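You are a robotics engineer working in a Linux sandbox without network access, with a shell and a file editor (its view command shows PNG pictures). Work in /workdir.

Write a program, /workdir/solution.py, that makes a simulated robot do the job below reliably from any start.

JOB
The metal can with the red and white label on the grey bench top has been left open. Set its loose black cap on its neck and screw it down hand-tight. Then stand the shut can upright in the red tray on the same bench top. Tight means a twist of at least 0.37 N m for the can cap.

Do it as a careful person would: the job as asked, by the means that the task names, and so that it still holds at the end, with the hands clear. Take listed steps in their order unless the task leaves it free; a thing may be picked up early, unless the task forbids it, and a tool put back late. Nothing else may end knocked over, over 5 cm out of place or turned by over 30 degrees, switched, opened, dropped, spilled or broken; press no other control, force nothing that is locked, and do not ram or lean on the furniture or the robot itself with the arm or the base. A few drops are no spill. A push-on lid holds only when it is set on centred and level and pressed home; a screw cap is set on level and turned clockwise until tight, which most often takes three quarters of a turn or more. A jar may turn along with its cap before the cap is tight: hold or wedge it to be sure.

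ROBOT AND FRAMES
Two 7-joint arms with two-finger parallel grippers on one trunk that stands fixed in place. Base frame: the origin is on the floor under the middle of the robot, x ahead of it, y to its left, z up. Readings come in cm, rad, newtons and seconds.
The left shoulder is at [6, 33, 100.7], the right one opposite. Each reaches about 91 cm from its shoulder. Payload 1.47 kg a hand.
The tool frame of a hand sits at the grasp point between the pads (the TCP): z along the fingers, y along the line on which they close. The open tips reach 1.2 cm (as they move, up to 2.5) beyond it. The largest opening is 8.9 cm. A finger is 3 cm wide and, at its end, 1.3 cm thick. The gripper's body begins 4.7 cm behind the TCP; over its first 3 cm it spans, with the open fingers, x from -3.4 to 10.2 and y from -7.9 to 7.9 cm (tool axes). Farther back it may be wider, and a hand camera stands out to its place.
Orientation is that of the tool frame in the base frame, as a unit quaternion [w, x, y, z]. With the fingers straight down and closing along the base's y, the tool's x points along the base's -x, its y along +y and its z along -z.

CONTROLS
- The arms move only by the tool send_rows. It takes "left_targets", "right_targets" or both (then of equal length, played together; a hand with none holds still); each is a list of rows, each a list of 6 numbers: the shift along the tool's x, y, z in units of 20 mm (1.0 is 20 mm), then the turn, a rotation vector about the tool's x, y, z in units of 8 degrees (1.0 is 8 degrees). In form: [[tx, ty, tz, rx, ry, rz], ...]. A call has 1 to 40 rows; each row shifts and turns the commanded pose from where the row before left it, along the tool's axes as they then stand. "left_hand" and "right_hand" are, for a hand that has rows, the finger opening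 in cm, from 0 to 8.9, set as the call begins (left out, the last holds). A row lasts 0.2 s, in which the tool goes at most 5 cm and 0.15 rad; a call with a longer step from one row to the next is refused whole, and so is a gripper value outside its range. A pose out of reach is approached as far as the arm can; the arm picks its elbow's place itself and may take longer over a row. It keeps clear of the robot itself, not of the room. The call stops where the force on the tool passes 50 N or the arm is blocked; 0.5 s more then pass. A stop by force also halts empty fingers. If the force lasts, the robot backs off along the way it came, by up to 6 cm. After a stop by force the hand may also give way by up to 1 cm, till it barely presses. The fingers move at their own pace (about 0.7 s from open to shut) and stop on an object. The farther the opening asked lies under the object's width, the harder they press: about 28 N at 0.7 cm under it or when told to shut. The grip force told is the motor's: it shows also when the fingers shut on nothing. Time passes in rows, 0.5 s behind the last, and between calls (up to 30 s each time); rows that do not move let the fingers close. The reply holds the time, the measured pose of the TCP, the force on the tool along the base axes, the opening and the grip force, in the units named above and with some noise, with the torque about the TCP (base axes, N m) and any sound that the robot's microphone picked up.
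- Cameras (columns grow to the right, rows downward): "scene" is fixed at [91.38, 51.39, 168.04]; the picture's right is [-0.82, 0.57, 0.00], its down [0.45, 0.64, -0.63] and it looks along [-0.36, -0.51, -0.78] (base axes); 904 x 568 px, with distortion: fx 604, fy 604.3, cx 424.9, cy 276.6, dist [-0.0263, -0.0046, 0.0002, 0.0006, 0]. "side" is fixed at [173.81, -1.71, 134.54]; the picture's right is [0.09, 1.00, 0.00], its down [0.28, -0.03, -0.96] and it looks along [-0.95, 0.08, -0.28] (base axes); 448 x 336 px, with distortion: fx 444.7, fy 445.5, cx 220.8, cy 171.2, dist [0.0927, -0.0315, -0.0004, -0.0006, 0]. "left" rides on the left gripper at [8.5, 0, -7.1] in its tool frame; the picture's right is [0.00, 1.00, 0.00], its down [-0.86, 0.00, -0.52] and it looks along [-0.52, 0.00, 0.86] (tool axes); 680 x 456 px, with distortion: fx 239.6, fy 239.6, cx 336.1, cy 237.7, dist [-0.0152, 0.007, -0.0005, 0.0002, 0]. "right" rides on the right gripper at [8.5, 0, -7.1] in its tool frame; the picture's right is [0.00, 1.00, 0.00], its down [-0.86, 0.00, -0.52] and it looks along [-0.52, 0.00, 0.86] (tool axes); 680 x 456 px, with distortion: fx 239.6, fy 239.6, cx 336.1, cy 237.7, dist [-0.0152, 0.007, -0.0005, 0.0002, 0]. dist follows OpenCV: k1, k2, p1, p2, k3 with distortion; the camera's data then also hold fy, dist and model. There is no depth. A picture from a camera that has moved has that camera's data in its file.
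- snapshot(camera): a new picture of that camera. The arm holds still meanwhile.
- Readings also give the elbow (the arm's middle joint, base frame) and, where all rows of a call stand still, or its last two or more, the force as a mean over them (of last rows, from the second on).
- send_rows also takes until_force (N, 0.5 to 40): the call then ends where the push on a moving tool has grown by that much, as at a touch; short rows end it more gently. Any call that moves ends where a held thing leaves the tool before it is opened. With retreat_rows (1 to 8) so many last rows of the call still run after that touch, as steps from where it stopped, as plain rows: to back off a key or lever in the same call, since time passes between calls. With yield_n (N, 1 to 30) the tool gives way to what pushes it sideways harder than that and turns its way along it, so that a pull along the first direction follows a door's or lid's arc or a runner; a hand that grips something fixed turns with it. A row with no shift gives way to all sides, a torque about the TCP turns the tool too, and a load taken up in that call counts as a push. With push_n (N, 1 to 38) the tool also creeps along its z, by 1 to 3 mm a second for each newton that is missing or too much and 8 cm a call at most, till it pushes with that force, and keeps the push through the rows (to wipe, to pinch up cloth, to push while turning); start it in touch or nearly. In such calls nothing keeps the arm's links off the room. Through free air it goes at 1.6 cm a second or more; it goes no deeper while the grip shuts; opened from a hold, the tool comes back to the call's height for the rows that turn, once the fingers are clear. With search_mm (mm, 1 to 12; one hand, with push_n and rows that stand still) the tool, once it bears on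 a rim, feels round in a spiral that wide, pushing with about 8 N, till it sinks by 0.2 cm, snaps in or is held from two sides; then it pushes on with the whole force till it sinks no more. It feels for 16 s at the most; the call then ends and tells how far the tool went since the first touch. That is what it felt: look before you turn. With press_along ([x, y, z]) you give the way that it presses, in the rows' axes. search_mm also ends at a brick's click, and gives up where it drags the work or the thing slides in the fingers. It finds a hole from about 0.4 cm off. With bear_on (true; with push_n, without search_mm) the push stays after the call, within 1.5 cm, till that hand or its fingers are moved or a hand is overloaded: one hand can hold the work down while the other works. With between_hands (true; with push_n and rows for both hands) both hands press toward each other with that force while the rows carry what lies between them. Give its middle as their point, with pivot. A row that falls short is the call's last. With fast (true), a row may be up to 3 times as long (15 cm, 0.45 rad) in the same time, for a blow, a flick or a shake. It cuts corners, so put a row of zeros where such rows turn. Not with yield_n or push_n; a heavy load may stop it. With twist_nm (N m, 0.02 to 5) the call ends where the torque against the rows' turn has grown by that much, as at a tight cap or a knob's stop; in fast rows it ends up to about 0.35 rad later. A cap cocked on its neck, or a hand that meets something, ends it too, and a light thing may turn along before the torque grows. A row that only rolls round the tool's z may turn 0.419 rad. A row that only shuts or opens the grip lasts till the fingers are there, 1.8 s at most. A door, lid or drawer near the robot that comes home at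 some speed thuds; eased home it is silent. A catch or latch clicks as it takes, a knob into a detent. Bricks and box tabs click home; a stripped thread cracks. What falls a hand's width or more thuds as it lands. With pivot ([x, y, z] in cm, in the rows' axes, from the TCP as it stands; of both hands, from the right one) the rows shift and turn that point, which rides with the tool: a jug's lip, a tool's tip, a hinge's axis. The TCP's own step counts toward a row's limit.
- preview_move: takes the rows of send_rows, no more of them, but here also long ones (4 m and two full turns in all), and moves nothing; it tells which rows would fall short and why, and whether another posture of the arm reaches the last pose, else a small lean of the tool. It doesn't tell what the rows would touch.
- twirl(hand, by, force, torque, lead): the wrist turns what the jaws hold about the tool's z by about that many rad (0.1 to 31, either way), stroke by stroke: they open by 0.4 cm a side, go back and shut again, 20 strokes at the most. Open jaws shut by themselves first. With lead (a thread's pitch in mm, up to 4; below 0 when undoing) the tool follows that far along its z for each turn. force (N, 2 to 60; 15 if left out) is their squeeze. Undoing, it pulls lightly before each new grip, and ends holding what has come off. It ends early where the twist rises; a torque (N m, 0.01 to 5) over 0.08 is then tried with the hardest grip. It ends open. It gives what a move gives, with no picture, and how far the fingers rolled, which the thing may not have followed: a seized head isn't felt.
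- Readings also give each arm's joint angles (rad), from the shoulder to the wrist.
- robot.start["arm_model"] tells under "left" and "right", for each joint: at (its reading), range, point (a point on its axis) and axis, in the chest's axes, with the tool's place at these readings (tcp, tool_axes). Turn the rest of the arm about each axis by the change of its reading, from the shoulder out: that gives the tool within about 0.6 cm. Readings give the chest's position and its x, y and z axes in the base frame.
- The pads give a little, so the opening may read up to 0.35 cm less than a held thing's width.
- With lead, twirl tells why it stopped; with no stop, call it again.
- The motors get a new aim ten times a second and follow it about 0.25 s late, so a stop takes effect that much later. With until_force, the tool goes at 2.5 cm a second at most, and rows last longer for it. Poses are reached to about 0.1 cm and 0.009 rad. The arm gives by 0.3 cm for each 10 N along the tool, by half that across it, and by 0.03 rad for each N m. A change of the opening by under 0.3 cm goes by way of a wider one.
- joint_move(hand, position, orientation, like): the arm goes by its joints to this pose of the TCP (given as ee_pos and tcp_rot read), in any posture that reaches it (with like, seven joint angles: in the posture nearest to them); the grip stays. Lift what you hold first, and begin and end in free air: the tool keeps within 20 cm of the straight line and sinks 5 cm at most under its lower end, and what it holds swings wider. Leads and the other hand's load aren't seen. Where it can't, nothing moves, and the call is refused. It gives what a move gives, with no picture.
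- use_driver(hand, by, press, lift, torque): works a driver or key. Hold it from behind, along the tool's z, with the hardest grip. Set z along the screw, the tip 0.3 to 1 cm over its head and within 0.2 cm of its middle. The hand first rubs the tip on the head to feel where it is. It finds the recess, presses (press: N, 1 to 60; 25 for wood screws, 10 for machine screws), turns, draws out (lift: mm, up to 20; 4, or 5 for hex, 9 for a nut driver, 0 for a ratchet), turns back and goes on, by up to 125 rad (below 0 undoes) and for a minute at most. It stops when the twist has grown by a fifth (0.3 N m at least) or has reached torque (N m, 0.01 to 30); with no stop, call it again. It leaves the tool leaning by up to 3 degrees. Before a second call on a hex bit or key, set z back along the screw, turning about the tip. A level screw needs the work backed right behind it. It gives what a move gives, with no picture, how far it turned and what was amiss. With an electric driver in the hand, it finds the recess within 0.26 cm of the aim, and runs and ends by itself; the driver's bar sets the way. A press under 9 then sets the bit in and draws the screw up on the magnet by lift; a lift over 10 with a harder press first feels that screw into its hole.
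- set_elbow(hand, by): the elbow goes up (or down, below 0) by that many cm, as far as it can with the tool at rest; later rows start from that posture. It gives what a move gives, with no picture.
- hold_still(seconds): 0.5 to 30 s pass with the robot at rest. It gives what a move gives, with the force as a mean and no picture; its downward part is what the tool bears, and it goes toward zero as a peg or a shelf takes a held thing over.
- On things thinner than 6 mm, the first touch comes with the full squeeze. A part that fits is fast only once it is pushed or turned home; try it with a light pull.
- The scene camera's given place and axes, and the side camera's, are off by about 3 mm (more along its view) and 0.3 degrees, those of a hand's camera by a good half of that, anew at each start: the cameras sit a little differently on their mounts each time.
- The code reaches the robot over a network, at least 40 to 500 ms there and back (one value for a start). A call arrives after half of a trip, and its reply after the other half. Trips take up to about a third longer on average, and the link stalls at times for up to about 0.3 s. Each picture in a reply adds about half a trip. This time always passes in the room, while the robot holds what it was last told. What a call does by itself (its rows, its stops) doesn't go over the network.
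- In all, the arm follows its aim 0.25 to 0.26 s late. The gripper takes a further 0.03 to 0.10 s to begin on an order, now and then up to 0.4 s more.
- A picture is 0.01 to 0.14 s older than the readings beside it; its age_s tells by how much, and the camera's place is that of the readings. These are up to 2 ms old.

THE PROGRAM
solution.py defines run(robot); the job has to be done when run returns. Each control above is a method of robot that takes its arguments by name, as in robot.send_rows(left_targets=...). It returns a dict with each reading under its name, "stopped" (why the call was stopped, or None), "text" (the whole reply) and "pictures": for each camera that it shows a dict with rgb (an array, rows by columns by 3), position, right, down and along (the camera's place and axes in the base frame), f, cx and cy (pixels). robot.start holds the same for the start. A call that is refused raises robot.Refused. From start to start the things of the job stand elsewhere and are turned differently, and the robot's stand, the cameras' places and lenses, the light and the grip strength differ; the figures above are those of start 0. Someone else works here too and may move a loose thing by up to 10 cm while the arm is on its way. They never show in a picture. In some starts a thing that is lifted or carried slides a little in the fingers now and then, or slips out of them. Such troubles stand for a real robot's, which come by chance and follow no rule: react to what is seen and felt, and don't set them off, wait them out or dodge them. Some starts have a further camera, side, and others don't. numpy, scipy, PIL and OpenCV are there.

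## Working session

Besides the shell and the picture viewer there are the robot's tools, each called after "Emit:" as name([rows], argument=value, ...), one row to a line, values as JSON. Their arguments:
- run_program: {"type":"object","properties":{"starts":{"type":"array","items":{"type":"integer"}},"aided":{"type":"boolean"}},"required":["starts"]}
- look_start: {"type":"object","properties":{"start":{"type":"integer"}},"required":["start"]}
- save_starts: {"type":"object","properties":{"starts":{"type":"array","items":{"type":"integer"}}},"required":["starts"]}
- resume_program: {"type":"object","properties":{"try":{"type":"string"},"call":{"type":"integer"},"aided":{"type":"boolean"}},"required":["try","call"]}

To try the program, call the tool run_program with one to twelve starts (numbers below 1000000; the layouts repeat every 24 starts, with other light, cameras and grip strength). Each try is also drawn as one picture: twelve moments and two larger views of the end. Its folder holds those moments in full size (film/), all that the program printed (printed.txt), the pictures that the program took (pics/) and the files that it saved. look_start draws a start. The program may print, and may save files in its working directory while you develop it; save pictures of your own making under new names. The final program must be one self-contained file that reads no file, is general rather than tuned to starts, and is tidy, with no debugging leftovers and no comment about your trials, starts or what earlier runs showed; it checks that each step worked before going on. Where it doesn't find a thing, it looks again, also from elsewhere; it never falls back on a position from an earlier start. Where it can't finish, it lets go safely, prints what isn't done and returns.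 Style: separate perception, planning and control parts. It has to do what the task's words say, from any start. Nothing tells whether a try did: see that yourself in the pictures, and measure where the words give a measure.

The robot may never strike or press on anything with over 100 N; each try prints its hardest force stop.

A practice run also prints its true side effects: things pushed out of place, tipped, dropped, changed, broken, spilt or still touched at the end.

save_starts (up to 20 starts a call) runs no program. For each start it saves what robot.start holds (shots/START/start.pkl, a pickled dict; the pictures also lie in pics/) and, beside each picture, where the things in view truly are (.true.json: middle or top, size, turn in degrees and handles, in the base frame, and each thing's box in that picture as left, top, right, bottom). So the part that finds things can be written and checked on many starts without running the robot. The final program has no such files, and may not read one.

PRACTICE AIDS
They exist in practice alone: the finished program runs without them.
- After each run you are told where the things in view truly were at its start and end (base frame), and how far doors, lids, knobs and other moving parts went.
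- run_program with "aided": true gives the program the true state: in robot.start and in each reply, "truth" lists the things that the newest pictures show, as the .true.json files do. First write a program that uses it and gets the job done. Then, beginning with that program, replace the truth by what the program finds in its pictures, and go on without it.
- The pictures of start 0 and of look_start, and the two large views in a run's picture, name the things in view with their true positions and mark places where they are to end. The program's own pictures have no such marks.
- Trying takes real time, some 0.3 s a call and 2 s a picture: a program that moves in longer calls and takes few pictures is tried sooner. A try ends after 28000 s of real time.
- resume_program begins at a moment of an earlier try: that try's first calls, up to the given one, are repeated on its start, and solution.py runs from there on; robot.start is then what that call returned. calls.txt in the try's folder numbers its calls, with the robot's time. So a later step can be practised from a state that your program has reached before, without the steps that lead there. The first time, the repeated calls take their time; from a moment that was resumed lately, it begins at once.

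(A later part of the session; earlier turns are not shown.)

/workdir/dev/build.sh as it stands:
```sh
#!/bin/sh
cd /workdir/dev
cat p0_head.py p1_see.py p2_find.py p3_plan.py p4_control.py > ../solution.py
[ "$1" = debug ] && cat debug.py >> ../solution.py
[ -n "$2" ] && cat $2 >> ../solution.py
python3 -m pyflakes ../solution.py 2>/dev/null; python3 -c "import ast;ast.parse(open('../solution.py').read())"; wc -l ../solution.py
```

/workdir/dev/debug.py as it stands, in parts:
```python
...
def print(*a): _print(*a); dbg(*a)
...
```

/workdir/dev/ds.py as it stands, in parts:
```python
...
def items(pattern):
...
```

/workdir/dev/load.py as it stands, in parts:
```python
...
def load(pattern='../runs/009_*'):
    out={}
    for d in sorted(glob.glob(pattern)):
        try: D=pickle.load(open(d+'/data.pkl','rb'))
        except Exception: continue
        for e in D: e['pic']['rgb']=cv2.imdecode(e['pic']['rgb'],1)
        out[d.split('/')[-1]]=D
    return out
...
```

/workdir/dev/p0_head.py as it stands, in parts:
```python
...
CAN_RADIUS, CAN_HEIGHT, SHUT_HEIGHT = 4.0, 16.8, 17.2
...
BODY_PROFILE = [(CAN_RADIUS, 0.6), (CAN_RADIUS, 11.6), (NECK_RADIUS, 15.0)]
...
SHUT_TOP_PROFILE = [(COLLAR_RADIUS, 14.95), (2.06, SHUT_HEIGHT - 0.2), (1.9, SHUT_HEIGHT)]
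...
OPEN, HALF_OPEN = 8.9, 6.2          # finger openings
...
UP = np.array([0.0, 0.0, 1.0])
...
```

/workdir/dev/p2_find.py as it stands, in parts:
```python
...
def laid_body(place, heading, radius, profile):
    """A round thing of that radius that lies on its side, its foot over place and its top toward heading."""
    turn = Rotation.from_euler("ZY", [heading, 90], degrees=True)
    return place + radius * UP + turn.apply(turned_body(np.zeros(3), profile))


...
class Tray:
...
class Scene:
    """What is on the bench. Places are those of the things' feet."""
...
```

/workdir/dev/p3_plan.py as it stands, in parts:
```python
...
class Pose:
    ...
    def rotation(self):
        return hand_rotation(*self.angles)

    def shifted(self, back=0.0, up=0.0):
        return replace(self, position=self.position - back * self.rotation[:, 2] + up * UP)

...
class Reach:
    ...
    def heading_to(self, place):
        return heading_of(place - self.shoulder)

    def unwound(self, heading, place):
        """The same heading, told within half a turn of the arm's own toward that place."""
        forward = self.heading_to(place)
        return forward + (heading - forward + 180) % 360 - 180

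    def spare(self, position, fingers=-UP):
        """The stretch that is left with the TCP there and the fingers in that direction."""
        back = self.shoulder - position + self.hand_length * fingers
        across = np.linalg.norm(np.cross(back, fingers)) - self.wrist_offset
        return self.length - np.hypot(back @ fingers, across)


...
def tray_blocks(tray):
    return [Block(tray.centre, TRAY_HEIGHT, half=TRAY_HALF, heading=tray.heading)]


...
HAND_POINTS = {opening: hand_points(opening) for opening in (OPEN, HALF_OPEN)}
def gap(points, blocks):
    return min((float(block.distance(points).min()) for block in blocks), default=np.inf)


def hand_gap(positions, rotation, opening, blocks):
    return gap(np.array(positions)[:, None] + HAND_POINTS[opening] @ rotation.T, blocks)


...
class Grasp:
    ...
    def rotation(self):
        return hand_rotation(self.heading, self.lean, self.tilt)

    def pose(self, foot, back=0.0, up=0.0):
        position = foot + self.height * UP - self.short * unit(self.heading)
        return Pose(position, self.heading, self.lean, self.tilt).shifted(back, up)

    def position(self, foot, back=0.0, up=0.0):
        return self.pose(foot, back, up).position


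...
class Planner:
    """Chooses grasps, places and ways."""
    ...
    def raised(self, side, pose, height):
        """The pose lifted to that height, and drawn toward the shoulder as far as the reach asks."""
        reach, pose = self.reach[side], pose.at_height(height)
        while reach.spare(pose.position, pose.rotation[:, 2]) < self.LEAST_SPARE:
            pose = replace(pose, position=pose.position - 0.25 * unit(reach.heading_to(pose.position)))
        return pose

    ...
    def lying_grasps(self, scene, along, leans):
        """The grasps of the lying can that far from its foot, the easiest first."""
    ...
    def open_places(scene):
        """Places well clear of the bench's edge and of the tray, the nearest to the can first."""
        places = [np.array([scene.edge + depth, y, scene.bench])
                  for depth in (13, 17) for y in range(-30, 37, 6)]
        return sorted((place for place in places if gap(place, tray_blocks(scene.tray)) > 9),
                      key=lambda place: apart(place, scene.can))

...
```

```bash
cd /workdir/dev; cat p4_control.py
```

```text
# -------------------------------------------------------------------------------------- control

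class Setback(Exception):
    """A step has not gone as planned."""


class Slip(Setback):
    """A held thing has slid far in the fingers, or out of them."""


def required(found, trouble):
    if found is None:
        raise Setback(trouble)
    return found


class Hand:
    """One arm with its gripper and its camera."""

    STILL = [0.0] * 6
    ELBOW_OUT = [-1.7, 1.5, 2.4, 2.0, -1.2, 1.5, 0.0]   # joint angles
    MOST_SLIDE = 6.0   # by which a held can may have sunk in the fingers

    def __init__(self, robot, readings, side, reach):
        self.robot, self.readings, self.side, self.reach = robot, readings, side, reach
        self.mount = camera_mount(robot.start["pictures"][side], self.position, self.rotation)
        self.taken_at = None   # the pose in which it took what it holds
        self.taken_width = 0.0  # the opening then
        self.highest = 0.0     # how high it has carried that

    def reading(self, name):
        return np.array(self.readings[f"{self.side}_{name}"])

    @property
    def position(self):
        return self.reading("ee_pos")

    @property
    def rotation(self):
        return Rotation.from_quat(np.roll(self.reading("tcp_rot"), -1)).as_matrix()

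    @property
    def pose(self):
        heading, tilt, rise = Rotation.from_matrix(self.rotation * [1, -1, -1]).as_euler("ZXY", degrees=True)
        return Pose(self.position, self.reach.unwound(heading, self.position), -rise, tilt)

    @property
    def width(self):
        return float(self.reading("width"))

    def look(self):
        picture = self.robot.snapshot(camera=self.side)["pictures"][self.side]
        place, axes = self.mount
        return View(picture, self.position + self.rotation @ place, axes @ self.rotation.T)

    def call(self, control, **arguments):
        """Runs one of the robot's controls; returns why it stopped early, or None."""
        reply = getattr(self.robot, control)(**arguments)
        self.readings.update(reply)
        return reply["stopped"]

    def send(self, rows, opening=None, **options):
        if opening is not None:
            options[f"{self.side}_hand"] = opening
        for first in range(0, len(rows), 40):
            stopped = self.call("send_rows", **{f"{self.side}_targets": rows[first:first + 40]}, **options)
            if stopped:
                return stopped
        return None

    def rows(self, way, step):
        """The rows that lead straight from pose to pose, at most step cm each."""
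        rows, frame = [], self.rotation
        for start, goal in zip((self.pose, *way), way):
            count = 1 + int(max(np.linalg.norm(goal.position - start.position) / step,
                                np.linalg.norm(goal.angles - start.angles) / max(6.5, step)))
            shift = (goal.position - start.position) / count
            for angles in np.linspace(start.angles, goal.angles, count + 1)[1:]:
                turn = Rotation.from_matrix(frame.T @ hand_rotation(*angles))
                rows.append([*(shift @ frame / 2), *(turn.as_rotvec(degrees=True) / 8)])
                frame = hand_rotation(*angles)
        return np.array(rows).tolist()

    def swing_to(self, pose, like):
        """Goes to a pose by its joints, into the posture nearest to those joint angles."""
        rotation = Rotation.from_matrix(pose.rotation)
        self.call("joint_move", hand=self.side, position=pose.position.tolist(),
                  orientation=np.roll(rotation.as_quat(), 1).tolist(), like=like)

    def rest(self, pose):
        """Takes up the posture with the elbow out at the side, which keeps the wrist well bent."""
        self.swing_to(pose, self.ELBOW_OUT)
        drop = self.reading("elbow")[2] - self.reach.shoulder[2] - 3.5
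        if abs(drop) > 2:
            self.call("set_elbow", hand=self.side, by=-drop)

    def can_follow(self, way):
        preview = self.robot.preview_move(**{f"{self.side}_targets": self.rows(way, step=25)})
        return "every row is in reach" in preview["text"]

    def line_up(self, start, *way):
        """Goes to start, in free air, in a posture from which the arm can follow the whole way."""
        if start.lean < 70:
            self.move(start)
            if self.can_follow(way):
                return
        outward = np.radians(self.reach.heading_to(start.position)) * (1 if self.side == "right" else -1)
        for swivel in (0.0, -0.9, 0.9):   # with the elbow up, as level fingers need it
            with suppress(self.robot.Refused):
                self.swing_to(start, [outward + swivel, 0.5, -swivel, 1.5, 0.0, 0.5, 0.0])
                if self.can_follow(way):
                    return
        raise Setback(f"the {self.side} arm cannot follow the planned way")

    def move(self, *way, step=3.0, **options):
        """Goes straight from pose to pose; returns why it stopped early, or None."""
        return self.send(self.rows(way, step), **options)

    def go(self, *way, within=0.4, **options):
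        """Goes along the poses and makes sure that it is at the last, still holding what it held."""
        goal = way[-1]
        if self.taken_at:
            self.highest = max(self.highest, *(pose.position[2] for pose in way))
        for poses in [way] + 4 * [[goal]]:
            stopped = self.move(*poses, **options)
            self.check_hold()
            miss = np.linalg.norm(goal.position - self.position)
            if stopped or miss < within or miss > 3:
                break
        if miss > within + 0.3:
            raise Setback(f"the {self.side} hand did not get through: {stopped or 'out of reach'}")

    def has_slipped(self):
        return self.taken_at is not None and self.width < self.taken_width - 0.6

    def check_hold(self):
        if self.has_slipped():
            raise Slip(f"what the {self.side} hand held has slipped")

    def touch_down(self, depth):
        """Sinks gently by at most that depth; tells if it met something."""
        return self.move(self.pose.shifted(up=-depth), step=0.3, until_force=3) is not None

    def take(self, widths, thing):
        """Shuts the fingers and makes sure that they hold something of about that width."""
        self.send([self.STILL] * 4, opening=0.0)
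        if not widths[0] < self.width < widths[1]:
            raise Setback(f"the {self.side} hand missed the {thing}")
        self.taken_at, self.taken_width, self.highest = self.pose, self.width, self.position[2]

    def let_go(self):
        self.taken_at = None
        self.send([self.STILL] * 3, opening=OPEN if self.width > HALF_OPEN - 1 else HALF_OPEN)

    def put_down(self, pose, slack):
        """Lowers what it holds and lets go if it comes to stand within slack of the hand's pose."""
        self.move(pose.shifted(up=-slack), step=0.5, until_force=3)
        self.check_hold()
        slide = self.position[2] - pose.position[2]
        if not -slack + 0.1 < slide < self.MOST_SLIDE:
            raise Setback("it did not come to stand where it should")
        self.let_go()
        if slide > 2.0:
            raise Slip(f"what the {self.side} hand held had slid by {slide:.0f} cm")

    def put_back(self):
        """Sets down what it still holds and lets go: where it took it, or close by if it hangs low."""
        if self.taken_at and self.width > 1.0 and self.highest > self.taken_at.position[2]:
            goal, distance = self.taken_at, apart(self.position, self.taken_at.position)
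            if self.has_slipped() and distance > 3:
                aside = (self.position - goal.position) * [1, 1, 0] * (1 - 3 / distance)
                goal = replace(goal, position=goal.position + aside)
            self.move(self.pose.at_height(self.highest), step=1.0)
            self.move(goal.at_height(self.highest), step=2.0)
            if self.width > 1.0:
                self.move(goal.shifted(up=-0.5), step=0.5, until_force=3)
        if self.taken_at or self.width < HALF_OPEN - 1:
            self.let_go()


class Job:
    """The steps of the job, and the choice of the next one."""

    MOST_ROUNDS, MOST_REPEATS = 20, 3
    FREE_AIR = 30.0   # over the bench: from this height on, an arm may swing by its joints
    VIEWPOINTS = [{"right": Pose(np.array([54.0, -20.0, 116.0]), 15, 42),
                   "left": Pose(np.array([54.0, 24.0, 116.0]), -10, 42)},
                  {"right": Pose(np.array([66.0, -32.0, 116.0]), 10, 35),
                   "left": Pose(np.array([52.0, 44.0, 116.0]), -5, 42)},
                  {"right": Pose(np.array([52.0, -2.0, 116.0]), 25, 42),
                   "left": Pose(np.array([68.0, 36.0, 116.0]), 0, 35)},
                  {"right": Pose(np.array([54.0, -42.0, 116.0]), 10, 42),
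                   "left": Pose(np.array([70.0, 4.0, 116.0]), -15, 38)}]
    RESTS = {"right": Pose(np.array([50.0, -48.0, 118.0]), 25, 45),
             "left": Pose(np.array([50.0, 48.0, 118.0]), -25, 45)}
    CAP_WIDTHS, BODY_WIDTHS = (3.8, 4.5), (7.2, 8.3)
    SEAT_HEADING, SEATED_HEIGHT = 75.0, 15.9   # the hand's heading; the height of the cap's foot
    MEETING_OFFSET, MEETING_HEADING = (4.0, 0.0, 32.0), 55.0   # where the cap changes hands, from the can

    def __init__(self, robot):
        self.robot = robot
        self.planner = Planner(robot.start)
        readings = dict(robot.start)
        self.hands = {side: Hand(robot, readings, side, self.planner.reach[side])
                      for side in ("right", "left")}
        self.left, self.right = self.hands["left"], self.hands["right"]
        self.bench = self.edge = None
        self.tight = False
        self.set_down = False   # whether the can was last set down gently
        self.tray_home = None   # where the tray stood before a slipping can may have pushed it
        self.undone = "the cap is not screwed tight and the can is not in the tray"

    def run(self):
        setbacks = []
        self.clear_hands()
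        for _ in range(self.MOST_ROUNDS):
            try:
                if not self.next_step(self.survey()):
                    print("Done: the can is shut tight and stands in the tray.")
                    return
                setbacks.clear()
            except (Setback, self.robot.Refused) as setback:
                print(f"Setback: {setback}")
                if not isinstance(setback, Slip):
                    setbacks.append(str(setback))
            self.clear_hands()
            if setbacks and setbacks.count(setbacks[-1]) == self.MOST_REPEATS:
                break
        print(f"Not done: {self.undone}.")

    def next_step(self, scene):
        """Takes the step that the scene calls for; tells if there was one."""
        home = self.tray_home or scene.tray
        if scene.can_axis is not None:
            self.undone = "the shut can lies on its side on the bench, not in the tray"
            self.right_can(scene)
        elif scene.cap is not None or not self.tight:
            self.undone = "the cap is not screwed tight and the can is not in the tray"
            if scene.cap_axis is not None:
                self.topple_cap(scene)
            elif self.planner.work_room(scene, scene.can, scene.cap):
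                self.shut_can(scene)
            else:
                self.make_room(scene)
        elif not (scene.tray.contains(scene.can) and self.set_down):
            self.undone = "the can is shut tight, but it does not stand in the tray"
            self.move_can(scene, required(self.planner.next_place_for_shut_can(scene),
                                          "there is no way into the tray"))
        elif apart(scene.tray.centre, home.centre) > 3 or abs(tray_turn(scene.tray, home)) > 18:
            self.undone = "the shut can stands in the tray, but the tray is not back in its place"
            self.move_tray(scene, home)
        else:
            return False
        return True

    def clear_hands(self):
        """Both hands let go, draw back along their fingers and go to rest, each on its own side."""
        for side, hand in self.hands.items():
            try:
                hand.put_back()
                if self.bench is not None and hand.position[2] < self.bench + self.FREE_AIR - 1:
                    hand.move(hand.pose.shifted(back=8), step=1.5)
                    hand.move(hand.pose.shifted(up=max(self.bench + 25 - hand.position[2], 0)))
                    hand.move(self.RESTS[side], opening=OPEN)
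                hand.rest(self.RESTS[side])
            except self.robot.Refused as refusal:
                print(f"The {side} hand could not go to rest: {refusal}")

    def line_up(self, side, *way):
        """Brings a hand over the first pose of its way, the other one at rest unless it is holding."""
        hand, other = (self.left, self.right) if side == "left" else (self.right, self.left)
        if not other.taken_at:
            other.go(self.RESTS[other.side])
        hand.line_up(self.planner.raised(side, way[0], self.bench + self.FREE_AIR), *way)
        return hand

    # ---- looking

    def survey(self):
        """Finds all things, from further viewpoints if the first don't show them."""
        views = []
        for viewpoints in self.VIEWPOINTS:
            for side, hand in self.hands.items():
                hand.go(viewpoints[side])
            views += [hand.look() for hand in self.hands.values()]
            if self.bench is None:
                self.bench = find_bench_height(views)
                if self.bench is None:
                    continue
                first_views = [View(picture) for picture in self.robot.start["pictures"].values()]
                self.edge = find_front_edge(views + first_views, self.bench)
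            scene = read_scene(views, self.bench, self.edge, last_resort=viewpoints is self.VIEWPOINTS[-1])
            if scene is not None:
                return scene
        raise Setback("could not find the can, its cap or the tray")

    @staticmethod
    def confirm(view, looks, place, thing):
        """Where the view shows a thing, provided that it is still about at that place."""
        found = find_thing([view], looks, place[2], near=place, height_spread=0.1)
        if found is None or apart(found, place) > 1.2:
            raise Setback(f"the {thing} is no longer where it was")
        return found

    # ---- moving things

    def make_room(self, scene):
        """Moves the can or the cap so that both hands can work on the can."""
        planner = self.planner
        place = planner.work_place(scene, scene.cap)
        if place is None and scene.cap is not None:
            place = required(planner.work_place(scene, None), "there is no room to work in")
            parking_places = planner.parking_places(scene, place)
            shift = planner.cap_shift(scene, parking_places)
            if shift is not None:
                self.move_cap(scene, *shift)
                return
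            place = planner.free_place_for_can(scene, parking_places)
        self.move_can(scene, required(place, "there is no room to work in"))

    def line_up_for_can(self, grasp, *way):
        try:
            return self.line_up(grasp.side, *way)
        except Setback:
            self.planner.awkward_grasps.append(grasp)
            raise

    def take_can(self, grasp, scene, *onward):
        """Takes hold of the can's body from the side and leaves it standing; returns its place."""
        back, can, shut = self.planner.CAN_APPROACH, scene.can, scene.cap is None
        lookout = grasp.pose(can, back + 4, up=0.3 * grasp.lean - 13)
        hand = self.line_up_for_can(grasp, lookout, grasp.pose(can, back), grasp.pose(can), *onward)
        hand.go(lookout, opening=OPEN)
        can = self.confirm(hand.look(), SHUT_CAN if shut else OPEN_CAN, can, "can")
        hand.go(grasp.pose(can, back))
        view = hand.look()
        can = required(refine_can_from_side(view, can, shut), "the can is no longer where it was")
        if tray_has_moved(view, scene.tray):
            raise Setback("the tray is no longer where it was")
        hand.go(grasp.pose(can, back=7), within=0.15)
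        hand.go(grasp.pose(can), within=0.2, step=1.0, until_force=4)
        hand.take(self.BODY_WIDTHS, "can")
        return can

    def move_can(self, scene, goal):
        grasp = required(self.planner.carry_grasp(scene, goal), "the can cannot be grasped")
        hand, lift = self.hands[grasp.side], self.planner.carry_height(scene, goal)
        over_goal = grasp.pose(goal, up=lift)
        can = self.take_can(grasp, scene, grasp.pose(scene.can, up=lift), over_goal, grasp.pose(goal))
        self.set_down = False
        over_wall = lift > TRAY_HEIGHT
        step = 2.5 if over_wall else 1.5
        hand.go(grasp.pose(can, up=lift), within=0.7, step=step)
        lifted = can + hand.position - hand.taken_at.position
        if over_wall and scene.cap is None and shut_can_hangs_low(hand.look(), lifted):
            raise Slip("the can has slid down in the fingers")
        try:
            hand.go(over_goal, within=0.7, step=step)
            hand.put_down(grasp.pose(goal), slack=0.8)
        except Slip:
            self.tray_home = self.tray_home or scene.tray
            raise
        self.set_down = True

    def move_tray(self, scene, home):
        """Draws the tray over the bench by one of its walls."""
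        grasp, spot, goal = required(self.planner.tray_grasp(scene, home), "the tray cannot be grasped")
        hand = self.line_up(grasp.side, grasp.pose(spot, back=12), grasp.pose(spot), goal)
        hand.go(grasp.pose(spot, back=12), grasp.pose(spot, back=4), opening=HALF_OPEN, step=2.0)
        hand.go(grasp.pose(spot), step=0.5, until_force=4)
        hand.take((-1.0, 1.5), "tray")
        hand.go(goal.shifted(up=0.3), step=0.5, until_force=10)
        hand.let_go()

    def take_cap(self, grasp, cap, above):
        """Picks the cap up, coming from the pose above, and feels the bench; returns where it lay."""
        hand = self.hands[grasp.side]
        hand.go(above, opening=HALF_OPEN)
        cap = self.confirm(hand.look(), LOOSE_CAP, cap, "cap")
        hand.go(grasp.pose(cap, back=5), step=2.0)
        cap = self.confirm(hand.look(), LOOSE_CAP, cap, "cap")
        hand.go(grasp.pose(cap, back=0.3), within=0.15, step=0.5, until_force=3)
        if not hand.touch_down(1.5):
            raise Setback("the fingers did not reach the bench")
        felt_bench = hand.position[2] - HALF_OPEN_TIP_REACH
        hand.go(hand.pose.shifted(up=0.4), within=0.15)
        hand.take(self.CAP_WIDTHS, "cap")
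        if grasp.lean == 0:
            self.bench = felt_bench
        return cap

    def move_cap(self, scene, grasp, goal):
        above = grasp.pose(scene.cap, back=self.planner.CAP_CARRY_HEIGHT)
        hand = self.line_up(grasp.side, above, grasp.pose(scene.cap), grasp.pose(goal))
        cap = self.take_cap(grasp, scene.cap, above)
        there = replace(hand.pose, position=hand.position + goal - cap)
        hand.go(hand.pose.shifted(up=CLEARANCE), step=0.5)
        hand.go(there.shifted(up=CLEARANCE), step=1.5)
        hand.put_down(there, slack=0.6)

    # ---- shutting the can

    def shut_can(self, scene):
        self.tight = False
        hold = self.planner.hold_grasp(scene, scene.can, scene.cap)
        can = self.take_can(hold, scene)
        if scene.cap is None:
            can = self.look_down_on(can, SHUT_CAN)
        else:
            blocks = tray_blocks(scene.tray) + can_blocks(can) + holding_hand_blocks(can, hold.heading)
            grasp = required(self.planner.upright_cap_grasp(scene.cap, blocks, least_room=0.7),
                             "no room round the cap")
            above = Pose(self.planner.overhead(scene.cap), grasp.heading)
            can = self.look_down_on(can, OPEN_CAN, above, grasp.pose(scene.cap), above,
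                                    grasp.pose(can, up=CAN_HEIGHT))
            cap = self.take_cap(grasp, scene.cap, above)
            can[2] = cap[2] = self.bench
            upturned = looks_upturned(self.right.look(), cap)
            overhang = cap - self.right.position
            overhang -= (overhang @ self.right.rotation[:, 1]) * self.right.rotation[:, 1]
            on_rim = Pose(can + CAN_HEIGHT * UP - overhang, grasp.heading)
            self.right.go(above, on_rim.shifted(up=1.5), step=3.5)
            if upturned:
                self.turn_cap_over(can, on_rim, above, hold)
                return
            self.seat_cap(can, on_rim, overhang)
        self.screw_cap(can)
        self.tight = True

    def look_down_on(self, can, looks, *onward):
        """The can's place, as the upright right hand sees it with its camera straight above."""
        beside = can - self.right.mount[0][0] * unit(self.SEAT_HEADING)
        lookout = Pose(self.planner.overhead(beside), self.SEAT_HEADING)
        hand = self.line_up("right", lookout, *onward, Pose(can + CAN_HEIGHT * UP, self.SEAT_HEADING))
        hand.go(lookout, within=0.25, step=2.0)
        return self.confirm(hand.look(), looks, can, "can")

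    def seat_cap(self, can, on_rim, overhang):
        """Lowers the held cap till it sits over the neck; overhang leads from the TCP to its foot."""
        hand = self.right
        for _ in range(2):
            hand.move(on_rim.shifted(up=-1.2), step=0.5, until_force=3)
            hand.send([hand.STILL] * 5, push_n=8, search_mm=5)
            hand.check_hold()
            expected = hand.position + overhang
            height = cap_foot_height(hand.look(), expected) or expected[2]
            if height - can[2] < self.SEATED_HEIGHT + 0.45:
                hand.let_go()
                return
            hand.go(hand.pose.at_height(on_rim.position[2] + 1.5), step=0.5)
            if height - expected[2] > 0.5:
                break
            hand.go(on_rim.shifted(up=1.5), within=0.12, step=0.5)
        raise Setback("the cap did not go over the neck")

    def screw_cap(self, can):
        """Runs the seated cap down its thread, then tightens it while the twist is measured."""
        hand = self.right
        grip = can + (self.SEATED_HEIGHT - 0.1 + TIP_REACH) * UP
        hand.go(Pose(grip, self.SEAT_HEADING), within=0.15, step=0.5)
        if not any(hand.call("twirl", hand="right", by=2 * np.pi, force=20, torque=0.3, lead=4)
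                   for _ in range(3)):
            raise Setback("the cap turns without getting tight")
        hand.go(Pose(grip - 0.25 * UP, self.SEAT_HEADING), within=0.15, opening=HALF_OPEN)
        hand.take(self.CAP_WIDTHS, "cap")
        twist = 0.0
        for _ in range(20):
            hand.send([[0, 0, 0, 0, 0, 3 / 8]] + [hand.STILL] * 3)
            twist = max(twist, hand.reading("torque")[2])
            if twist > AIMED_TORQUE:
                break
        shut = can + (SHUT_HEIGHT - CAP_HEIGHT) * UP
        height = cap_foot_height(hand.look(), shut) or shut[2]
        hand.let_go()
        if twist < TIGHT_TORQUE + 0.1:
            raise Setback(f"the twist rose to only {twist:.2f} N m")
        if height > shut[2] + 0.5:
            raise Setback("the cap has jammed before it was right down")
        print(f"The cap is tightened to {twist:.2f} N m.")

    # ---- righting what has fallen

    def right_can(self, scene):
        """Stands the lying can up or, where no hand can do that, lays it where one can."""
        planner, short = self.planner, self.planner.SHORT_OF_AXIS
        plan = planner.lying_can_way(scene)
        if plan is None:
            self.tray_home = self.tray_home or scene.tray
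            self.move_tray(scene, required(planner.tray_aside(scene), "the lying can cannot be grasped"))
            return
        grasp, way = plan
        lookout = grasp.pose(scene.can, back=13)
        hand = self.line_up_for_can(grasp, lookout, grasp.pose(scene.can, short), *way)
        hand.go(lookout, opening=OPEN)
        can, grasp.heading, support = fit_lying_can([hand.look()], scene.can, grasp.heading, 10)
        if support.max() < 0.5 or apart(can, scene.can) > 1.5:
            raise Setback("the can is no longer where it was")
        hand.go(grasp.pose(can, back=7), within=0.15)
        hand.go(grasp.pose(can, short), within=0.2, step=1.0, until_force=4)
        hand.take(self.BODY_WIDTHS, "can")
        hand.go(*way[:-1], within=0.7, step=1.5)
        hand.put_down(way[-1], slack=0.8)

    def topple_cap(self, scene):
        """Pushes a cap that stands on its rim over, with the tips of the shut fingers."""
        grasp, start = required(self.planner.toppling_way(scene), "no room round the cap")
        way = [grasp.pose(start, back=8, up=3), grasp.pose(start, up=3), grasp.pose(scene.cap, up=3)]
        hand = self.line_up(grasp.side, *way)
        hand.go(way[0], opening=0.0)
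        hand.go(*way[1:], step=0.5, until_force=5)

    def turn_cap_over(self, can, on_rim, above, hold):
        """Turns over the upturned cap that the right hand holds, and lays it back on the bench.

        The right hand leaves it on the can's mouth; the left one takes it from there and hands it
        back, closed side first. above is the right hand's pose over the cap's place on the bench.
        """
        left, right = self.left, self.right
        on_bench, mouth = right.taken_at, can + CAN_HEIGHT * UP
        right.put_down(on_rim, slack=0.6)
        right.go(right.pose.shifted(up=3.0))
        self.clear_hands()
        grasp = pinch("left", hold.heading, 60, 0.15)
        self.line_up("left", grasp.pose(mouth, back=8), grasp.pose(mouth))
        left.go(grasp.pose(mouth, back=8), opening=HALF_OPEN, within=0.15)
        left.go(grasp.pose(mouth), within=0.2, step=1.0, until_force=3)
        left.take(self.CAP_WIDTHS, "cap")
        left.go(grasp.pose(mouth, up=10))
        self.pass_cap(grasp, Pose(can + self.MEETING_OFFSET, self.MEETING_HEADING, 90.0))
        right.taken_at = on_bench
        self.line_up("right", above, on_bench)
        right.go(above, on_bench.shifted(up=CLEARANCE))
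        right.put_down(on_bench, slack=0.6)

    def pass_cap(self, grasp, meeting):
        """The left hand, turned on its side, offers the cap to the right one in the pose meeting."""
        left, right = self.left, self.right
        closed_side = -grasp.position(np.zeros(3)) @ grasp.rotation   # in the left hand's tool frame
        offer = Pose(meeting.shifted(back=CAP_HEIGHT - TIP_REACH).position,
                     meeting.heading + 180 + grasp.lean, lean=90.0, tilt=-90.0)
        offer.position -= offer.rotation @ closed_side
        left.swing_to(offer, left.ELBOW_OUT)
        try:
            left.check_hold()
            right.line_up(meeting.shifted(back=14), meeting)
            right.go(meeting.shifted(back=5), within=0.15, opening=HALF_OPEN)
            right.go(meeting, within=0.2, step=1.0, until_force=3)
            right.take(self.CAP_WIDTHS, "cap")
            left.let_go()
        finally:
            right.move(right.pose.shifted(back=10), step=1.5)
            left.rest(self.RESTS["left"])


def run(robot):
    Job(robot).run()
```

```bash
cd /workdir/dev; cat debug.py; echo ------; cat exp30.py; echo ------; cat exp31.py; echo -----; cat exp28.py; echo -----; cat exp26.py; echo ----; cat t_right2.py; cat brief.sh
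```

```text
# ---- development wrapper
import pickle, time, traceback
np.set_printoptions(precision=2, suppress=True, linewidth=200)
_LOG = []
_OUT = open('log.txt', 'w'); _print = print
def dbg(*a): _print(*a, file=_OUT, flush=True)
def print(*a): _print(*a); dbg(*a)
class _Spy:
    def __init__(s, robot):
        s.r = robot; s.start = robot.start; s.Refused = robot.Refused; s.known = {}; s.n = 0; s.last = dict(robot.start); s.said = {}
        s.note(robot.start)
    def note(s, rep):
        for t in rep.get('truth', []) or []:
            if 'can' in t['name'] or 'red parts' in t['name']:
                s.known[t['name']] = t
                key = (t['centre'], t.get('tilt'), t.get('yaw'))
                old = s.said.get(t['name'])
                if old is None or np.abs(np.subtract(old[0], key[0])).max() > 0.15 or abs((old[1] or 0) - (key[1] or 0)) > 1 or abs(((old[2] or 0) - (key[2] or 0) + 180) % 360 - 180) > 2:
                    s.said[t['name']] = key; dbg('        TRUE', t['name'][-8:], *key)
    def __getattr__(s, name):
        def f(**kw):
            s.n += 1
            try: rep = getattr(s.r, name)(**kw)
            except s.Refused as e:
                dbg('  REFUSED', name, np.round(kw.get('position', 0), 1), str(e)[:260]); s.n -= 1; raise
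            if name == 'snapshot':
                p = dict(rep['pictures'][kw['camera']]); p['rgb'] = cv2.imencode('.png', p['rgb'])[1]
                dbg(f'  #{s.n} snap', kw['camera']); s.note(rep)
                _LOG.append(dict(n=s.n, cam=kw['camera'], pic=p, truth=dict(s.known), read={k: v for k, v in s.last.items() if k.startswith(('left_', 'right_'))}))
                return rep
            if name == 'preview_move':
                s.n -= 1; dbg('      preview', rep['text'][:300].replace('\n', ' ')); return rep
            s.last = rep
            h = kw.get('hand') or ('left' if 'left_targets' in kw else 'right')
            opts = {k: v for k, v in kw.items() if not k.endswith('targets') and k not in ('hand', 'position', 'orientation', 'like')}
            extra = [l for l in rep['text'].split('\n') if 'sound' in l.lower() or 'heard' in l.lower() or name == 'twirl' and not l.startswith(('left_', 'right_', 'chest', 't:'))]
            dbg(f"  #{s.n} [{rep['t']:.0f}] {h[0]} {name[:5]} {len(kw.get(h + '_targets', []))} {opts or ''} p={np.array(rep[h + '_ee_pos'])} F={np.array(rep[h + '_wrist_force']).round(0)} Tz={rep[h + '_torque'][2]} w={rep[h + '_width']} q={np.array(rep[h + '_joint angles']).round(1)} ez={rep[h + '_elbow'][2]:.0f} {str(rep['stopped'] or '')[:90]} {extra or ''}")
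            s.note(rep)
            return rep
        return f
def _traced(name):
    g = globals()[name]
    def f(*a, **k):
        t0 = time.process_time(); out = g(*a, **k)
        dbg(f'      {name} ->', out, f'({time.process_time() - t0:.1f}s)')
        return out
    globals()[name] = f
for _n in ('read_scene', 'find_bench_height', 'cap_foot_height', 'refine_can_from_side', 'find_thing', 'find_tray', 'tray_has_moved', 'shut_can_hangs_low', 'looks_upturned', 'find_cap_on_rim', 'find_lying_can'): _traced(_n)
def _step(name):
    g = getattr(Job, name)
    def f(*a, **k):
        dbg('==', name); return g(*a, **k)
    setattr(Job, name, f)
for _n in [n for n in ('survey', 'move_can', 'move_cap', 'move_tray', 'take_can', 'take_cap', 'seat_cap', 'screw_cap', 'clear_hands', 'right_can', 'turn_cap_over', 'pass_cap', 'topple_cap') if hasattr(Job, n)]: _step(_n)
_run = run
def run(robot):
    try:
        (globals().get('experiment') or _run)(_Spy(robot))
    finally:
        pickle.dump(dict(log=_LOG, start={k: v for k, v in robot.start.items() if k != 'truth'}), open('data.pkl', 'wb'))
------
def experiment(spy):
    """A can that is let go of in the lift or in the carry, with a little tilt."""
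    job=Job(spy); rng=np.random.default_rng(int(abs(spy.start['left_ee_pos'][0]*100)))
    mv=job.move_can; n=[0]
    def move_can(scene,goal):
        if n[0]>=3 or not scene.tray.contains(goal) or scene.tray.contains(scene.can):
            return mv(scene,goal)
        n[0]+=1
        grasp=job.planner.carry_grasp(scene,goal); h=job.hands[grasp.side]
        can=job.take_can(grasp,scene)
        p=h.pose.shifted(up=rng.uniform(5,12)); p=replace(p,lean=p.lean+rng.uniform(-4,14),tilt=rng.choice([-1,1])*rng.uniform(8,18))
        h.move(p,step=2.0); h.let_go(); spy.hold_still(seconds=4); spy.snapshot(camera='scene')
        c,k=spy.known['empty cement can'],spy.known['can cap']
        print('LIES',c['centre'],c['tilt'],round(heading_of(np.subtract(k['centre'],c['centre']))))
        if c['tilt']>10: n[0]=9
        raise Slip('fake')
    job.move_can=move_can
    job.run()
------
def experiment(spy):
    """Lays the can down along a tray wall, 2.2 cm off, and draws the tray up to it."""
    job=Job(spy); mv=job.move_can; done=[0]; pl=job.planner
    def move_can(scene,goal):
        if done[0] or not scene.tray.contains(goal):
            return mv(scene,goal)
        done[0]=1; tray=scene.tray
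        for lean in (60,70):
            grasp=pl.carry_grasp(scene,goal); grasp.lean=lean; h=job.hands[grasp.side]; break
        wall=min(wall_blocks(tray),key=lambda w:w.centre[1]); out=unit(wall.heading)
        axis=max((wall.heading+90,wall.heading-90),key=lambda a:-unit(a)[0]); axis=h.reach.unwound(axis,scene.can)
        mid=wall.centre+7.3*out; mid[2]=scene.bench; mid+=max(scene.edge+11-mid[0],0)*-unit(axis)
        tilt=max((-20,20),key=lambda t:-hand_rotation(axis,0,t)[:,2]@out)
        foot=mid-8.6*unit(axis)
        goal_pose=Grasp(grasp.side,axis,grasp.lean-90,CAN_RADIUS,-10.2,tilt).pose(foot,0.6)
        can=job.take_can(grasp,scene)
        h.move(h.pose.shifted(up=14)); h.move(goal_pose.at_height(scene.bench+24),step=2.0); h.move(goal_pose.shifted(up=1),step=1.0)
        h.move(goal_pose.shifted(up=-.5),step=.5,until_force=3); h.move(Pose(h.position-0.6*out,*h.pose.angles),step=.5); h.let_go()
        job.clear_hands(); sc=job.survey()
        if sc.can_axis is not None:
            g=gap(laid_body(sc.can,sc.can_axis,4,BODY_PROFILE),tray_blocks(sc.tray)); print('GAP',round(g,1))
            job.move_tray(sc,Tray(sc.tray.centre+(g-0.1)*out,sc.tray.heading))
        raise Slip('fake')
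    job.move_can=move_can
    job.run()
-----
class Stop(BaseException): pass
def stage(spy, job, stop):
    rng=np.random.default_rng(int(abs(spy.start['left_ee_pos'][0]*100)))
    mv=job.move_can; done=[0]
    def move_can(scene,goal):
        if done[0] or not scene.tray.contains(goal):
            return mv(scene,goal)
        done[0]=1
        grasp=job.planner.carry_grasp(scene,goal); h=job.hands[grasp.side]
        can=job.take_can(grasp,scene)
        away=heading_of(can-scene.tray.centre)
        for _ in range(99):
            d=rng.uniform(-130,130)
            tip=can+18*unit(d)
            if min(gap(p,tray_blocks(scene.tray)) for p in np.linspace(can,tip,6))>4.5 and tip[0]>scene.edge+3: break
        p=h.pose; turn=Rotation.from_rotvec(np.radians(36)*unit(d+90)); pivot=can+CAN_RADIUS*unit(d)
        R=turn.as_matrix()@p.rotation; pos=pivot+turn.apply(p.position-pivot)
        hd,t,r=Rotation.from_matrix(R*[1,-1,-1]).as_euler('ZXY',degrees=True)
        print('TIP toward',round(d),'from',can)
        h.move(p.shifted(up=1.5),Pose(pos+1.0*UP,hd,-r,t),step=1.0); h.let_go()
        h.move(h.pose.shifted(back=9),step=1.5); spy.hold_still(seconds=4); spy.snapshot(camera='scene')
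        c,k=spy.known['empty cement can'],spy.known['can cap']
        print('LIES',c['centre'],c['tilt'],round(heading_of(np.subtract(k['centre'],c['centre']))))
        if stop:
            job.clear_hands()
            try: job.survey()
            except Setback: pass
            raise Stop
        raise Slip('fake')
    job.move_can=move_can
def experiment(spy):
    job=Job(spy); stage(spy,job,STOP)
    try: job.run()
    except Stop: pass
STOP=False
-----
def experiment(spy):
    job=Job(spy); rng=np.random.default_rng(int(abs(spy.start['left_ee_pos'][0]*100)))
    go=job.right.go; n=[0]
    def fake_go(*way,**kw):
        h=job.right
        if kw.get('step')==3.5 and h.taken_at and spy.known['can cap']['tilt']<20 and n[0]<4 and not getattr(job,'had',0):
            rows=h.rows(way,3.5); k=int(rng.integers(4,7))
            h.send(rows[:k]); p=h.position
            h.send(rows[k:k+2]+[h.STILL]*8,opening=HALF_OPEN); spy.hold_still(seconds=3)
            h.taken_at=None; n[0]+=1
            print('DROP row',k,'of',len(rows),'at',p)
            raise Slip('fake')
        if spy.known.get('can cap',{}).get('tilt',0)>20 and not getattr(job,'had',0):
            job.had=1; print('CAP',spy.known['can cap']['centre'],spy.known['can cap']['tilt'])
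        go(*way,**kw)
    job.right.go=fake_go
    pc=job.pass_cap
    def pass_cap(*a):
        pc(*a); h=job.right
        spy.snapshot(camera='right'); t=spy.known['can cap']
        print('PASSED w',h.width,'cap in tool',(np.array(t['centre'])-h.position)@h.rotation,'tilt',t['tilt'])
    job.pass_cap=pass_cap
    job.run()
----
from dl import *
import os,time,collections
from multiprocessing import Pool
starts=[pickle.load(open(f,'rb'))['start'] for f in sorted(glob.glob('/workdir/runs/059*/data.pkl'))]
trays={440:(73.3,27.8,116,59.5),441:(73.5,30.3,-21,60),443:(70.4,23,70,60.25),446:(67,30.9,-78,55.25),449:(72.4,19.6,-90,55),455:(70.9,8.2,-2,59.75),450:(70.8,30.5,23,59.75)}
def one(i):
    rng=np.random.default_rng(i); x,y,h,edge=list(trays.values())[i%7]
    tray=Tray(np.array([x,y,80.]),h); pl=Planner(starts[i%len(starts)])
    p=pl.next_place_for_shut_can(Scene(80.,edge,tray,np.array([edge+7,-14.,80])))
    for _ in range(999):
        hd=rng.uniform(-180,180); foot=p+rng.uniform(0,5)*unit(hd)+rng.normal(0,4)*unit(hd+90)
        body=laid_body(foot,hd,4,BODY_PROFILE+SHUT_TOP_PROFILE); mid=foot+7*unit(hd)
        axis=np.linspace(foot,foot+12*unit(hd),7)
        if gap(body,tray_blocks(tray))>-0.3 and gap(axis,tray_blocks(tray))>3.7 and mid[0]>edge+1 and body[:,0].max()<edge+35: break
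    sc=Scene(80.,edge,tray,foot,can_axis=hd); t=time.process_time()
    kind='right' if pl.righting_way(sc) else 'draw' if pl.drawing_way(sc) else None
    if kind is None:
        a=pl.tray_aside(sc); kind='aside' if a and pl.tray_grasp(sc,a) else 'aside-nograsp' if a else 'none'
    return kind,time.process_time()-t,foot[:2],hd,gap(body,tray_blocks(tray)),edge
if __name__=='__main__':
    with Pool(2) as P: R=P.map(one,range(210))
    print(collections.Counter(r[0] for r in R),'max t',max(r[1] for r in R))
    for r in R:
        if r[0] in('none','aside-nograsp'): print(r[0],f'{r[1]:.1f}s',r[2],round(r[3]),round(r[4],1),r[5])
#!/bin/sh
for d in /workdir/runs/$1*; do echo "--- $(basename $d)"; grep -h "^Setback\|^Done\|^Not done\|tightened\|^== move\|^== seat\|^== stand\|^== right\|^== turn\|search_mm\|Error\|Traceback" $d/log.txt | cut -c1-150 | sed 's/^  #[0-9]* \[[0-9]*\] r send_ 5//' | tr '\n' '|' ; echo; done
```

```bash
cd /workdir/dev; cat dl.py; nproc; ./build.sh; time python3 t_right2.py
cat > t_488.py <<'E'
from dl import *
st=pickle.load(open('/workdir/runs/063_start488/data.pkl','rb'))['start']
pl=Planner(st)
sc=Scene(80.,60.25,Tray(np.array([75.78,22.57,80.]),116.2),np.array([81.71,10.16,80.]),can_axis=263.3)
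for along,leans in ((10.2,(-20,-30)),(2.5,(0,15,30))):
  for side,reach in pl.reach.items():
    for lean in leans:
      for tilt in (0,-20,20,-35,35):
        g=Grasp(side,reach.unwound(sc.can_axis,sc.can),lean,CAN_RADIUS,-along,tilt)
        way=[g.position(sc.can,b) for b in (0.6,5,10,15)]
        print(along,side,lean,tilt,round(min(reach.spare(p,g.rotation[:,2]) for p in way),1),round(hand_gap(way,g.rotation,OPEN,tray_blocks(sc.tray)),1))
E
python3 t_488.py
```

```text
import pickle,glob,cv2,numpy as np,json,sys
exec(open('/workdir/dev/p0_head.py').read()+open('/workdir/dev/p1_see.py').read()+open('/workdir/dev/p2_find.py').read()+open('/workdir/dev/p3_plan.py').read())
np.set_printoptions(precision=2,suppress=True,linewidth=150)
def Rof(read,h):
    return Rotation.from_quat(np.roll(read[h+'_tcp_rot'],-1)).as_matrix()
class Run:
    def __init__(s,name):
        D=pickle.load(open(glob.glob(f'/workdir/runs/{name}')[0]+'/data.pkl','rb')); s.start=D['start']; s.log={e['n']:e for e in D['log']}
        s.mount={h:camera_mount(s.start['pictures'][h],np.array(s.start[h+'_ee_pos']),Rof(s.start,h)) for h in ('left','right')}
    def view(s,n):
        e=s.log[n]; p=dict(e['pic']); p['rgb']=cv2.imdecode(p['rgb'],1); h=e['cam']
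        if h not in s.mount: return View(p)
        R=Rof(e['read'],h); m=s.mount[h]
        return View(p,np.array(e['read'][h+'_ee_pos'])+R@m[0],m[1]@R.T)
    def tcp(s,n): e=s.log[n]; return np.array(e['read'][e['cam']+'_ee_pos'])
    def true(s,n,name):
        for k,t in s.log[n]['truth'].items():
            if name in k: return t
def draw(view,outlines,box=None,scale=3,reach=3):
    im=cv2.resize(view.rgb[...,::-1],None,fx=scale,fy=scale,interpolation=cv2.INTER_CUBIC)
    for o in outlines:
        px=view.project(o.points); e,_,f=find_edge_points(view,o,reach)
        for a,b,ok in zip(px,e,f):
            cv2.circle(im,tuple(((a+.5)*scale).astype(int)),1,(0,255,0),-1)
            if ok: cv2.circle(im,tuple(((b+.5)*scale).astype(int)),1,(0,0,255),-1)
    if box is not None:
        c=view.project(box[0]); r=box[1]
        im=cv2.getRectSubPix(im,(2*r*scale,2*r*scale),tuple(map(float,(c+.5)*scale)))
    return im
2
1625 ../solution.py
Counter({'right': 134, 'draw': 64, 'aside': 10, 'none': 2}) max t 4.4390844839999986
none 0.2s [77.97 12.28] 27 -0.0 59.5
none 0.2s [85.53  5.46] -97 11.8 59.5
10.2 left -20 0 -17.0 5.9
10.2 left -20 -20 -28.8 6.0
10.2 left -20 20 -4.9 5.1
10.2 left -20 -35 -37.0 6.2
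10.2 left -20 35 -0.0 4.7
10.2 left -30 0 -19.3 5.9
10.2 left -30 -20 -30.2 6.0
10.2 left -30 20 -8.5 6.0
10.2 left -30 -35 -37.6 6.3
10.2 left -30 35 -2.5 6.2
10.2 right -20 0 -5.9 5.9
10.2 right -20 -20 -17.5 6.0
10.2 right -20 20 1.4 5.1
10.2 right -20 -35 -25.4 6.2
10.2 right -20 35 5.3 4.7
10.2 right -30 0 -3.6 5.9
10.2 right -30 -20 -14.1 6.0
10.2 right -30 20 2.5 6.0
10.2 right -30 -35 -21.5 6.3
10.2 right -30 35 6.0 6.2
2.5 left 0 0 -10.6 -0.8
2.5 left 0 -20 -23.9 -0.6
2.5 left 0 20 0.8 -1.3
2.5 left 0 -35 -32.9 -0.3
2.5 left 0 35 5.8 -2.3
2.5 left 15 0 -8.8 -1.4
2.5 left 15 -20 -21.8 -0.5
2.5 left 15 20 1.7 -2.4
2.5 left 15 -35 -30.5 -0.2
2.5 left 15 35 6.4 -3.5
2.5 left 30 0 -7.6 -2.2
2.5 left 30 -20 -19.4 -1.3
2.5 left 30 20 1.6 -3.7
2.5 left 30 -35 -27.4 -1.0
2.5 left 30 35 5.9 -4.3
2.5 right 0 0 -16.5 -0.8
2.5 right 0 -20 -27.8 -0.6
2.5 right 0 20 -6.8 -1.3
2.5 right 0 -35 -35.6 -0.3
2.5 right 0 35 -2.6 -2.3
2.5 right 15 0 -22.6 -1.4
2.5 right 15 -20 -33.2 -0.5
2.5 right 15 20 -12.3 -2.4
2.5 right 15 -35 -40.5 -0.2
2.5 right 15 35 -6.9 -3.5
2.5 right 30 0 -28.6 -2.2
2.5 right 30 -20 -37.8 -1.3
2.5 right 30 20 -19.7 -3.7
2.5 right 30 -35 -44.3 -1.0
2.5 right 30 35 -14.0 -4.3
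real	1m42.928s
user	3m13.648s
sys	0m0.399s
```

```bash
cd /workdir/dev; cat >> t_488.py <<'E'
print('---')
for g in pl.lying_grasps(sc,10.2,(-20,-30)):
  print(g)
  for place in pl.open_places(sc)[:10]:
    reach=pl.reach[g.side]
    goal=Pose(place+10.2*UP,reach.heading_to(place),g.lean+90).shifted(0.6)
    start=g.pose(sc.can,0.6)
    can=laid_body(sc.can,sc.can_axis,CAN_RADIUS,BODY_PROFILE+SHUT_TOP_PROFILE)
    points=np.vstack([HAND_POINTS[OPEN],(can-start.position)@start.rotation])
    first,last=(pl.raised(g.side,p,93.5) for p in (start,goal))
    poses=[Pose(p,*a) for p,a in zip(np.linspace(first.position,last.position,9),np.linspace(first.angles,last.angles,9))]
    print(place,np.array([reach.spare(p.position,p.rotation[:,2]) for p in poses]).round(1),np.array([gap(p.position+points@p.rotation.T,tray_blocks(sc.tray)) for p in poses]).round(1))
E
python3 t_488.py | sed -n '/---/,$p'
```

```text
---
Grasp(side='right', heading=np.float64(-96.69999999999996), lean=-30, height=4.0, short=-10.2, tilt=20, room=0.0)
[77.25 -6.   80.  ] [ 1.8 -1.  -2.9 -3.  -1.1  2.5  7.2 11.6 14.4] [1.2 1.1 2.2 2.  3.2 5.4 6.9 6.3 7.9]
[73.25 -6.   80.  ] [ 1.8 -0.6 -2.  -1.6  0.7  4.8  9.9 14.8 18.1] [1.2 0.8 2.3 1.6 3.1 5.7 6.9 7.3 8.5]
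[ 77.25 -12.    80.  ] [ 1.8 -0.7 -2.3 -2.2 -0.   3.8  8.7 13.3 16.3] [ 1.2  1.5  2.9  3.7  6.   9.   9.2 11.2 13.4]
[ 73.25 -12.    80.  ] [ 1.8 -0.3 -1.4 -0.8  1.8  6.1 11.5 16.6 20.1] [ 1.2  1.5  3.1  3.3  5.9  8.3  9.3 11.4 14.3]
[ 77.25 -18.    80.  ] [ 1.8 -0.4 -1.8 -1.4  0.9  4.9 10.  14.7 17.7] [ 1.2  2.1  3.9  5.8  8.9 12.  13.2 16.2 19. ]
[ 73.25 -18.    80.  ] [ 1.8  0.  -0.8 -0.   2.7  7.3 12.8 18.1 21.6] [ 1.2  2.   3.9  5.5  8.8 11.4 13.5 16.4 19.6]
[ 77.25 -24.    80.  ] [ 1.8 -0.2 -1.2 -0.7  1.8  5.9 11.  15.8 18.7] [ 1.2  2.7  5.   8.  11.7 15.3 17.4 21.1 24.7]
[ 73.25 -24.    80.  ] [ 1.8  0.3 -0.3  0.7  3.6  8.2 13.8 19.2 22.7] [ 1.2  2.5  4.7  7.7 11.6 14.9 17.6 21.4 25.1]
[ 77.25 -30.    80.  ] [ 1.8  0.1 -0.7 -0.   2.5  6.7 11.7 16.4 19.2] [ 1.2  3.2  6.4 10.1 14.6 18.4 21.7 25.9 30.5]
[ 73.25 -30.    80.  ] [ 1.8  0.6  0.2  1.4  4.4  9.  14.6 19.9 23.2] [ 1.2  3.   6.1  9.8 14.5 18.6 21.8 26.3 30.7]
Grasp(side='right', heading=np.float64(-96.69999999999996), lean=-20, height=4.0, short=-10.2, tilt=20, room=0.0)
[77.25 -6.   80.  ] [ 1.2 -1.2 -2.3 -1.6  1.   5.1  9.7 13.3 14.7] [1.1 1.1 2.4 2.  3.3 5.6 6.5 6.4 8.2]
[73.25 -6.   80.  ] [ 1.2 -0.7 -1.4 -0.3  2.8  7.3 12.4 16.6 18.4] [1.1 0.8 2.3 1.6 3.3 5.9 6.5 7.4 8.5]
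[ 77.25 -12.    80.  ] [ 1.2 -0.9 -1.7 -0.8  2.   6.4 11.2 15.1 16.6] [ 1.1  1.5  3.2  3.8  6.2  8.8  8.9 11.2 13.6]
[ 73.25 -12.    80.  ] [ 1.2 -0.4 -0.8  0.6  3.9  8.7 14.  18.4 20.4] [ 1.1  1.4  3.2  3.5  6.1  8.1  9.3 11.6 14.4]
[ 77.25 -18.    80.  ] [ 1.2 -0.6 -1.2 -0.   3.   7.5 12.5 16.5 18.1] [ 1.1  2.1  3.9  5.9  9.  11.4 13.  16.2 19.2]
[ 73.25 -18.    80.  ] [ 1.2 -0.1 -0.3  1.3  4.8  9.8 15.3 19.9 21.9] [ 1.1  2.   4.   5.6  9.  11.  13.5 16.5 19.9]
[ 77.25 -24.    80.  ] [ 1.2 -0.3 -0.7  0.7  3.8  8.4 13.5 17.5 19. ] [ 1.1  2.7  5.1  8.1 11.9 14.5 17.1 21.1 24.8]
[ 73.25 -24.    80.  ] [ 1.2  0.1  0.2  2.   5.7 10.7 16.4 20.9 23. ] [ 1.1  2.5  4.8  7.8 11.8 14.3 17.5 21.4 25.2]
[ 77.25 -30.    80.  ] [ 1.2 -0.  -0.2  1.3  4.5  9.2 14.2 18.2 19.5] [ 1.1  3.2  6.5 10.3 14.8 17.4 21.3 25.8 30.5]
[ 73.25 -30.    80.  ] [ 1.2  0.4  0.7  2.7  6.4 11.5 17.1 21.7 23.5] [ 1.1  3.1  6.2 10.  14.7 17.9 21.5 26.3 30.7]
```

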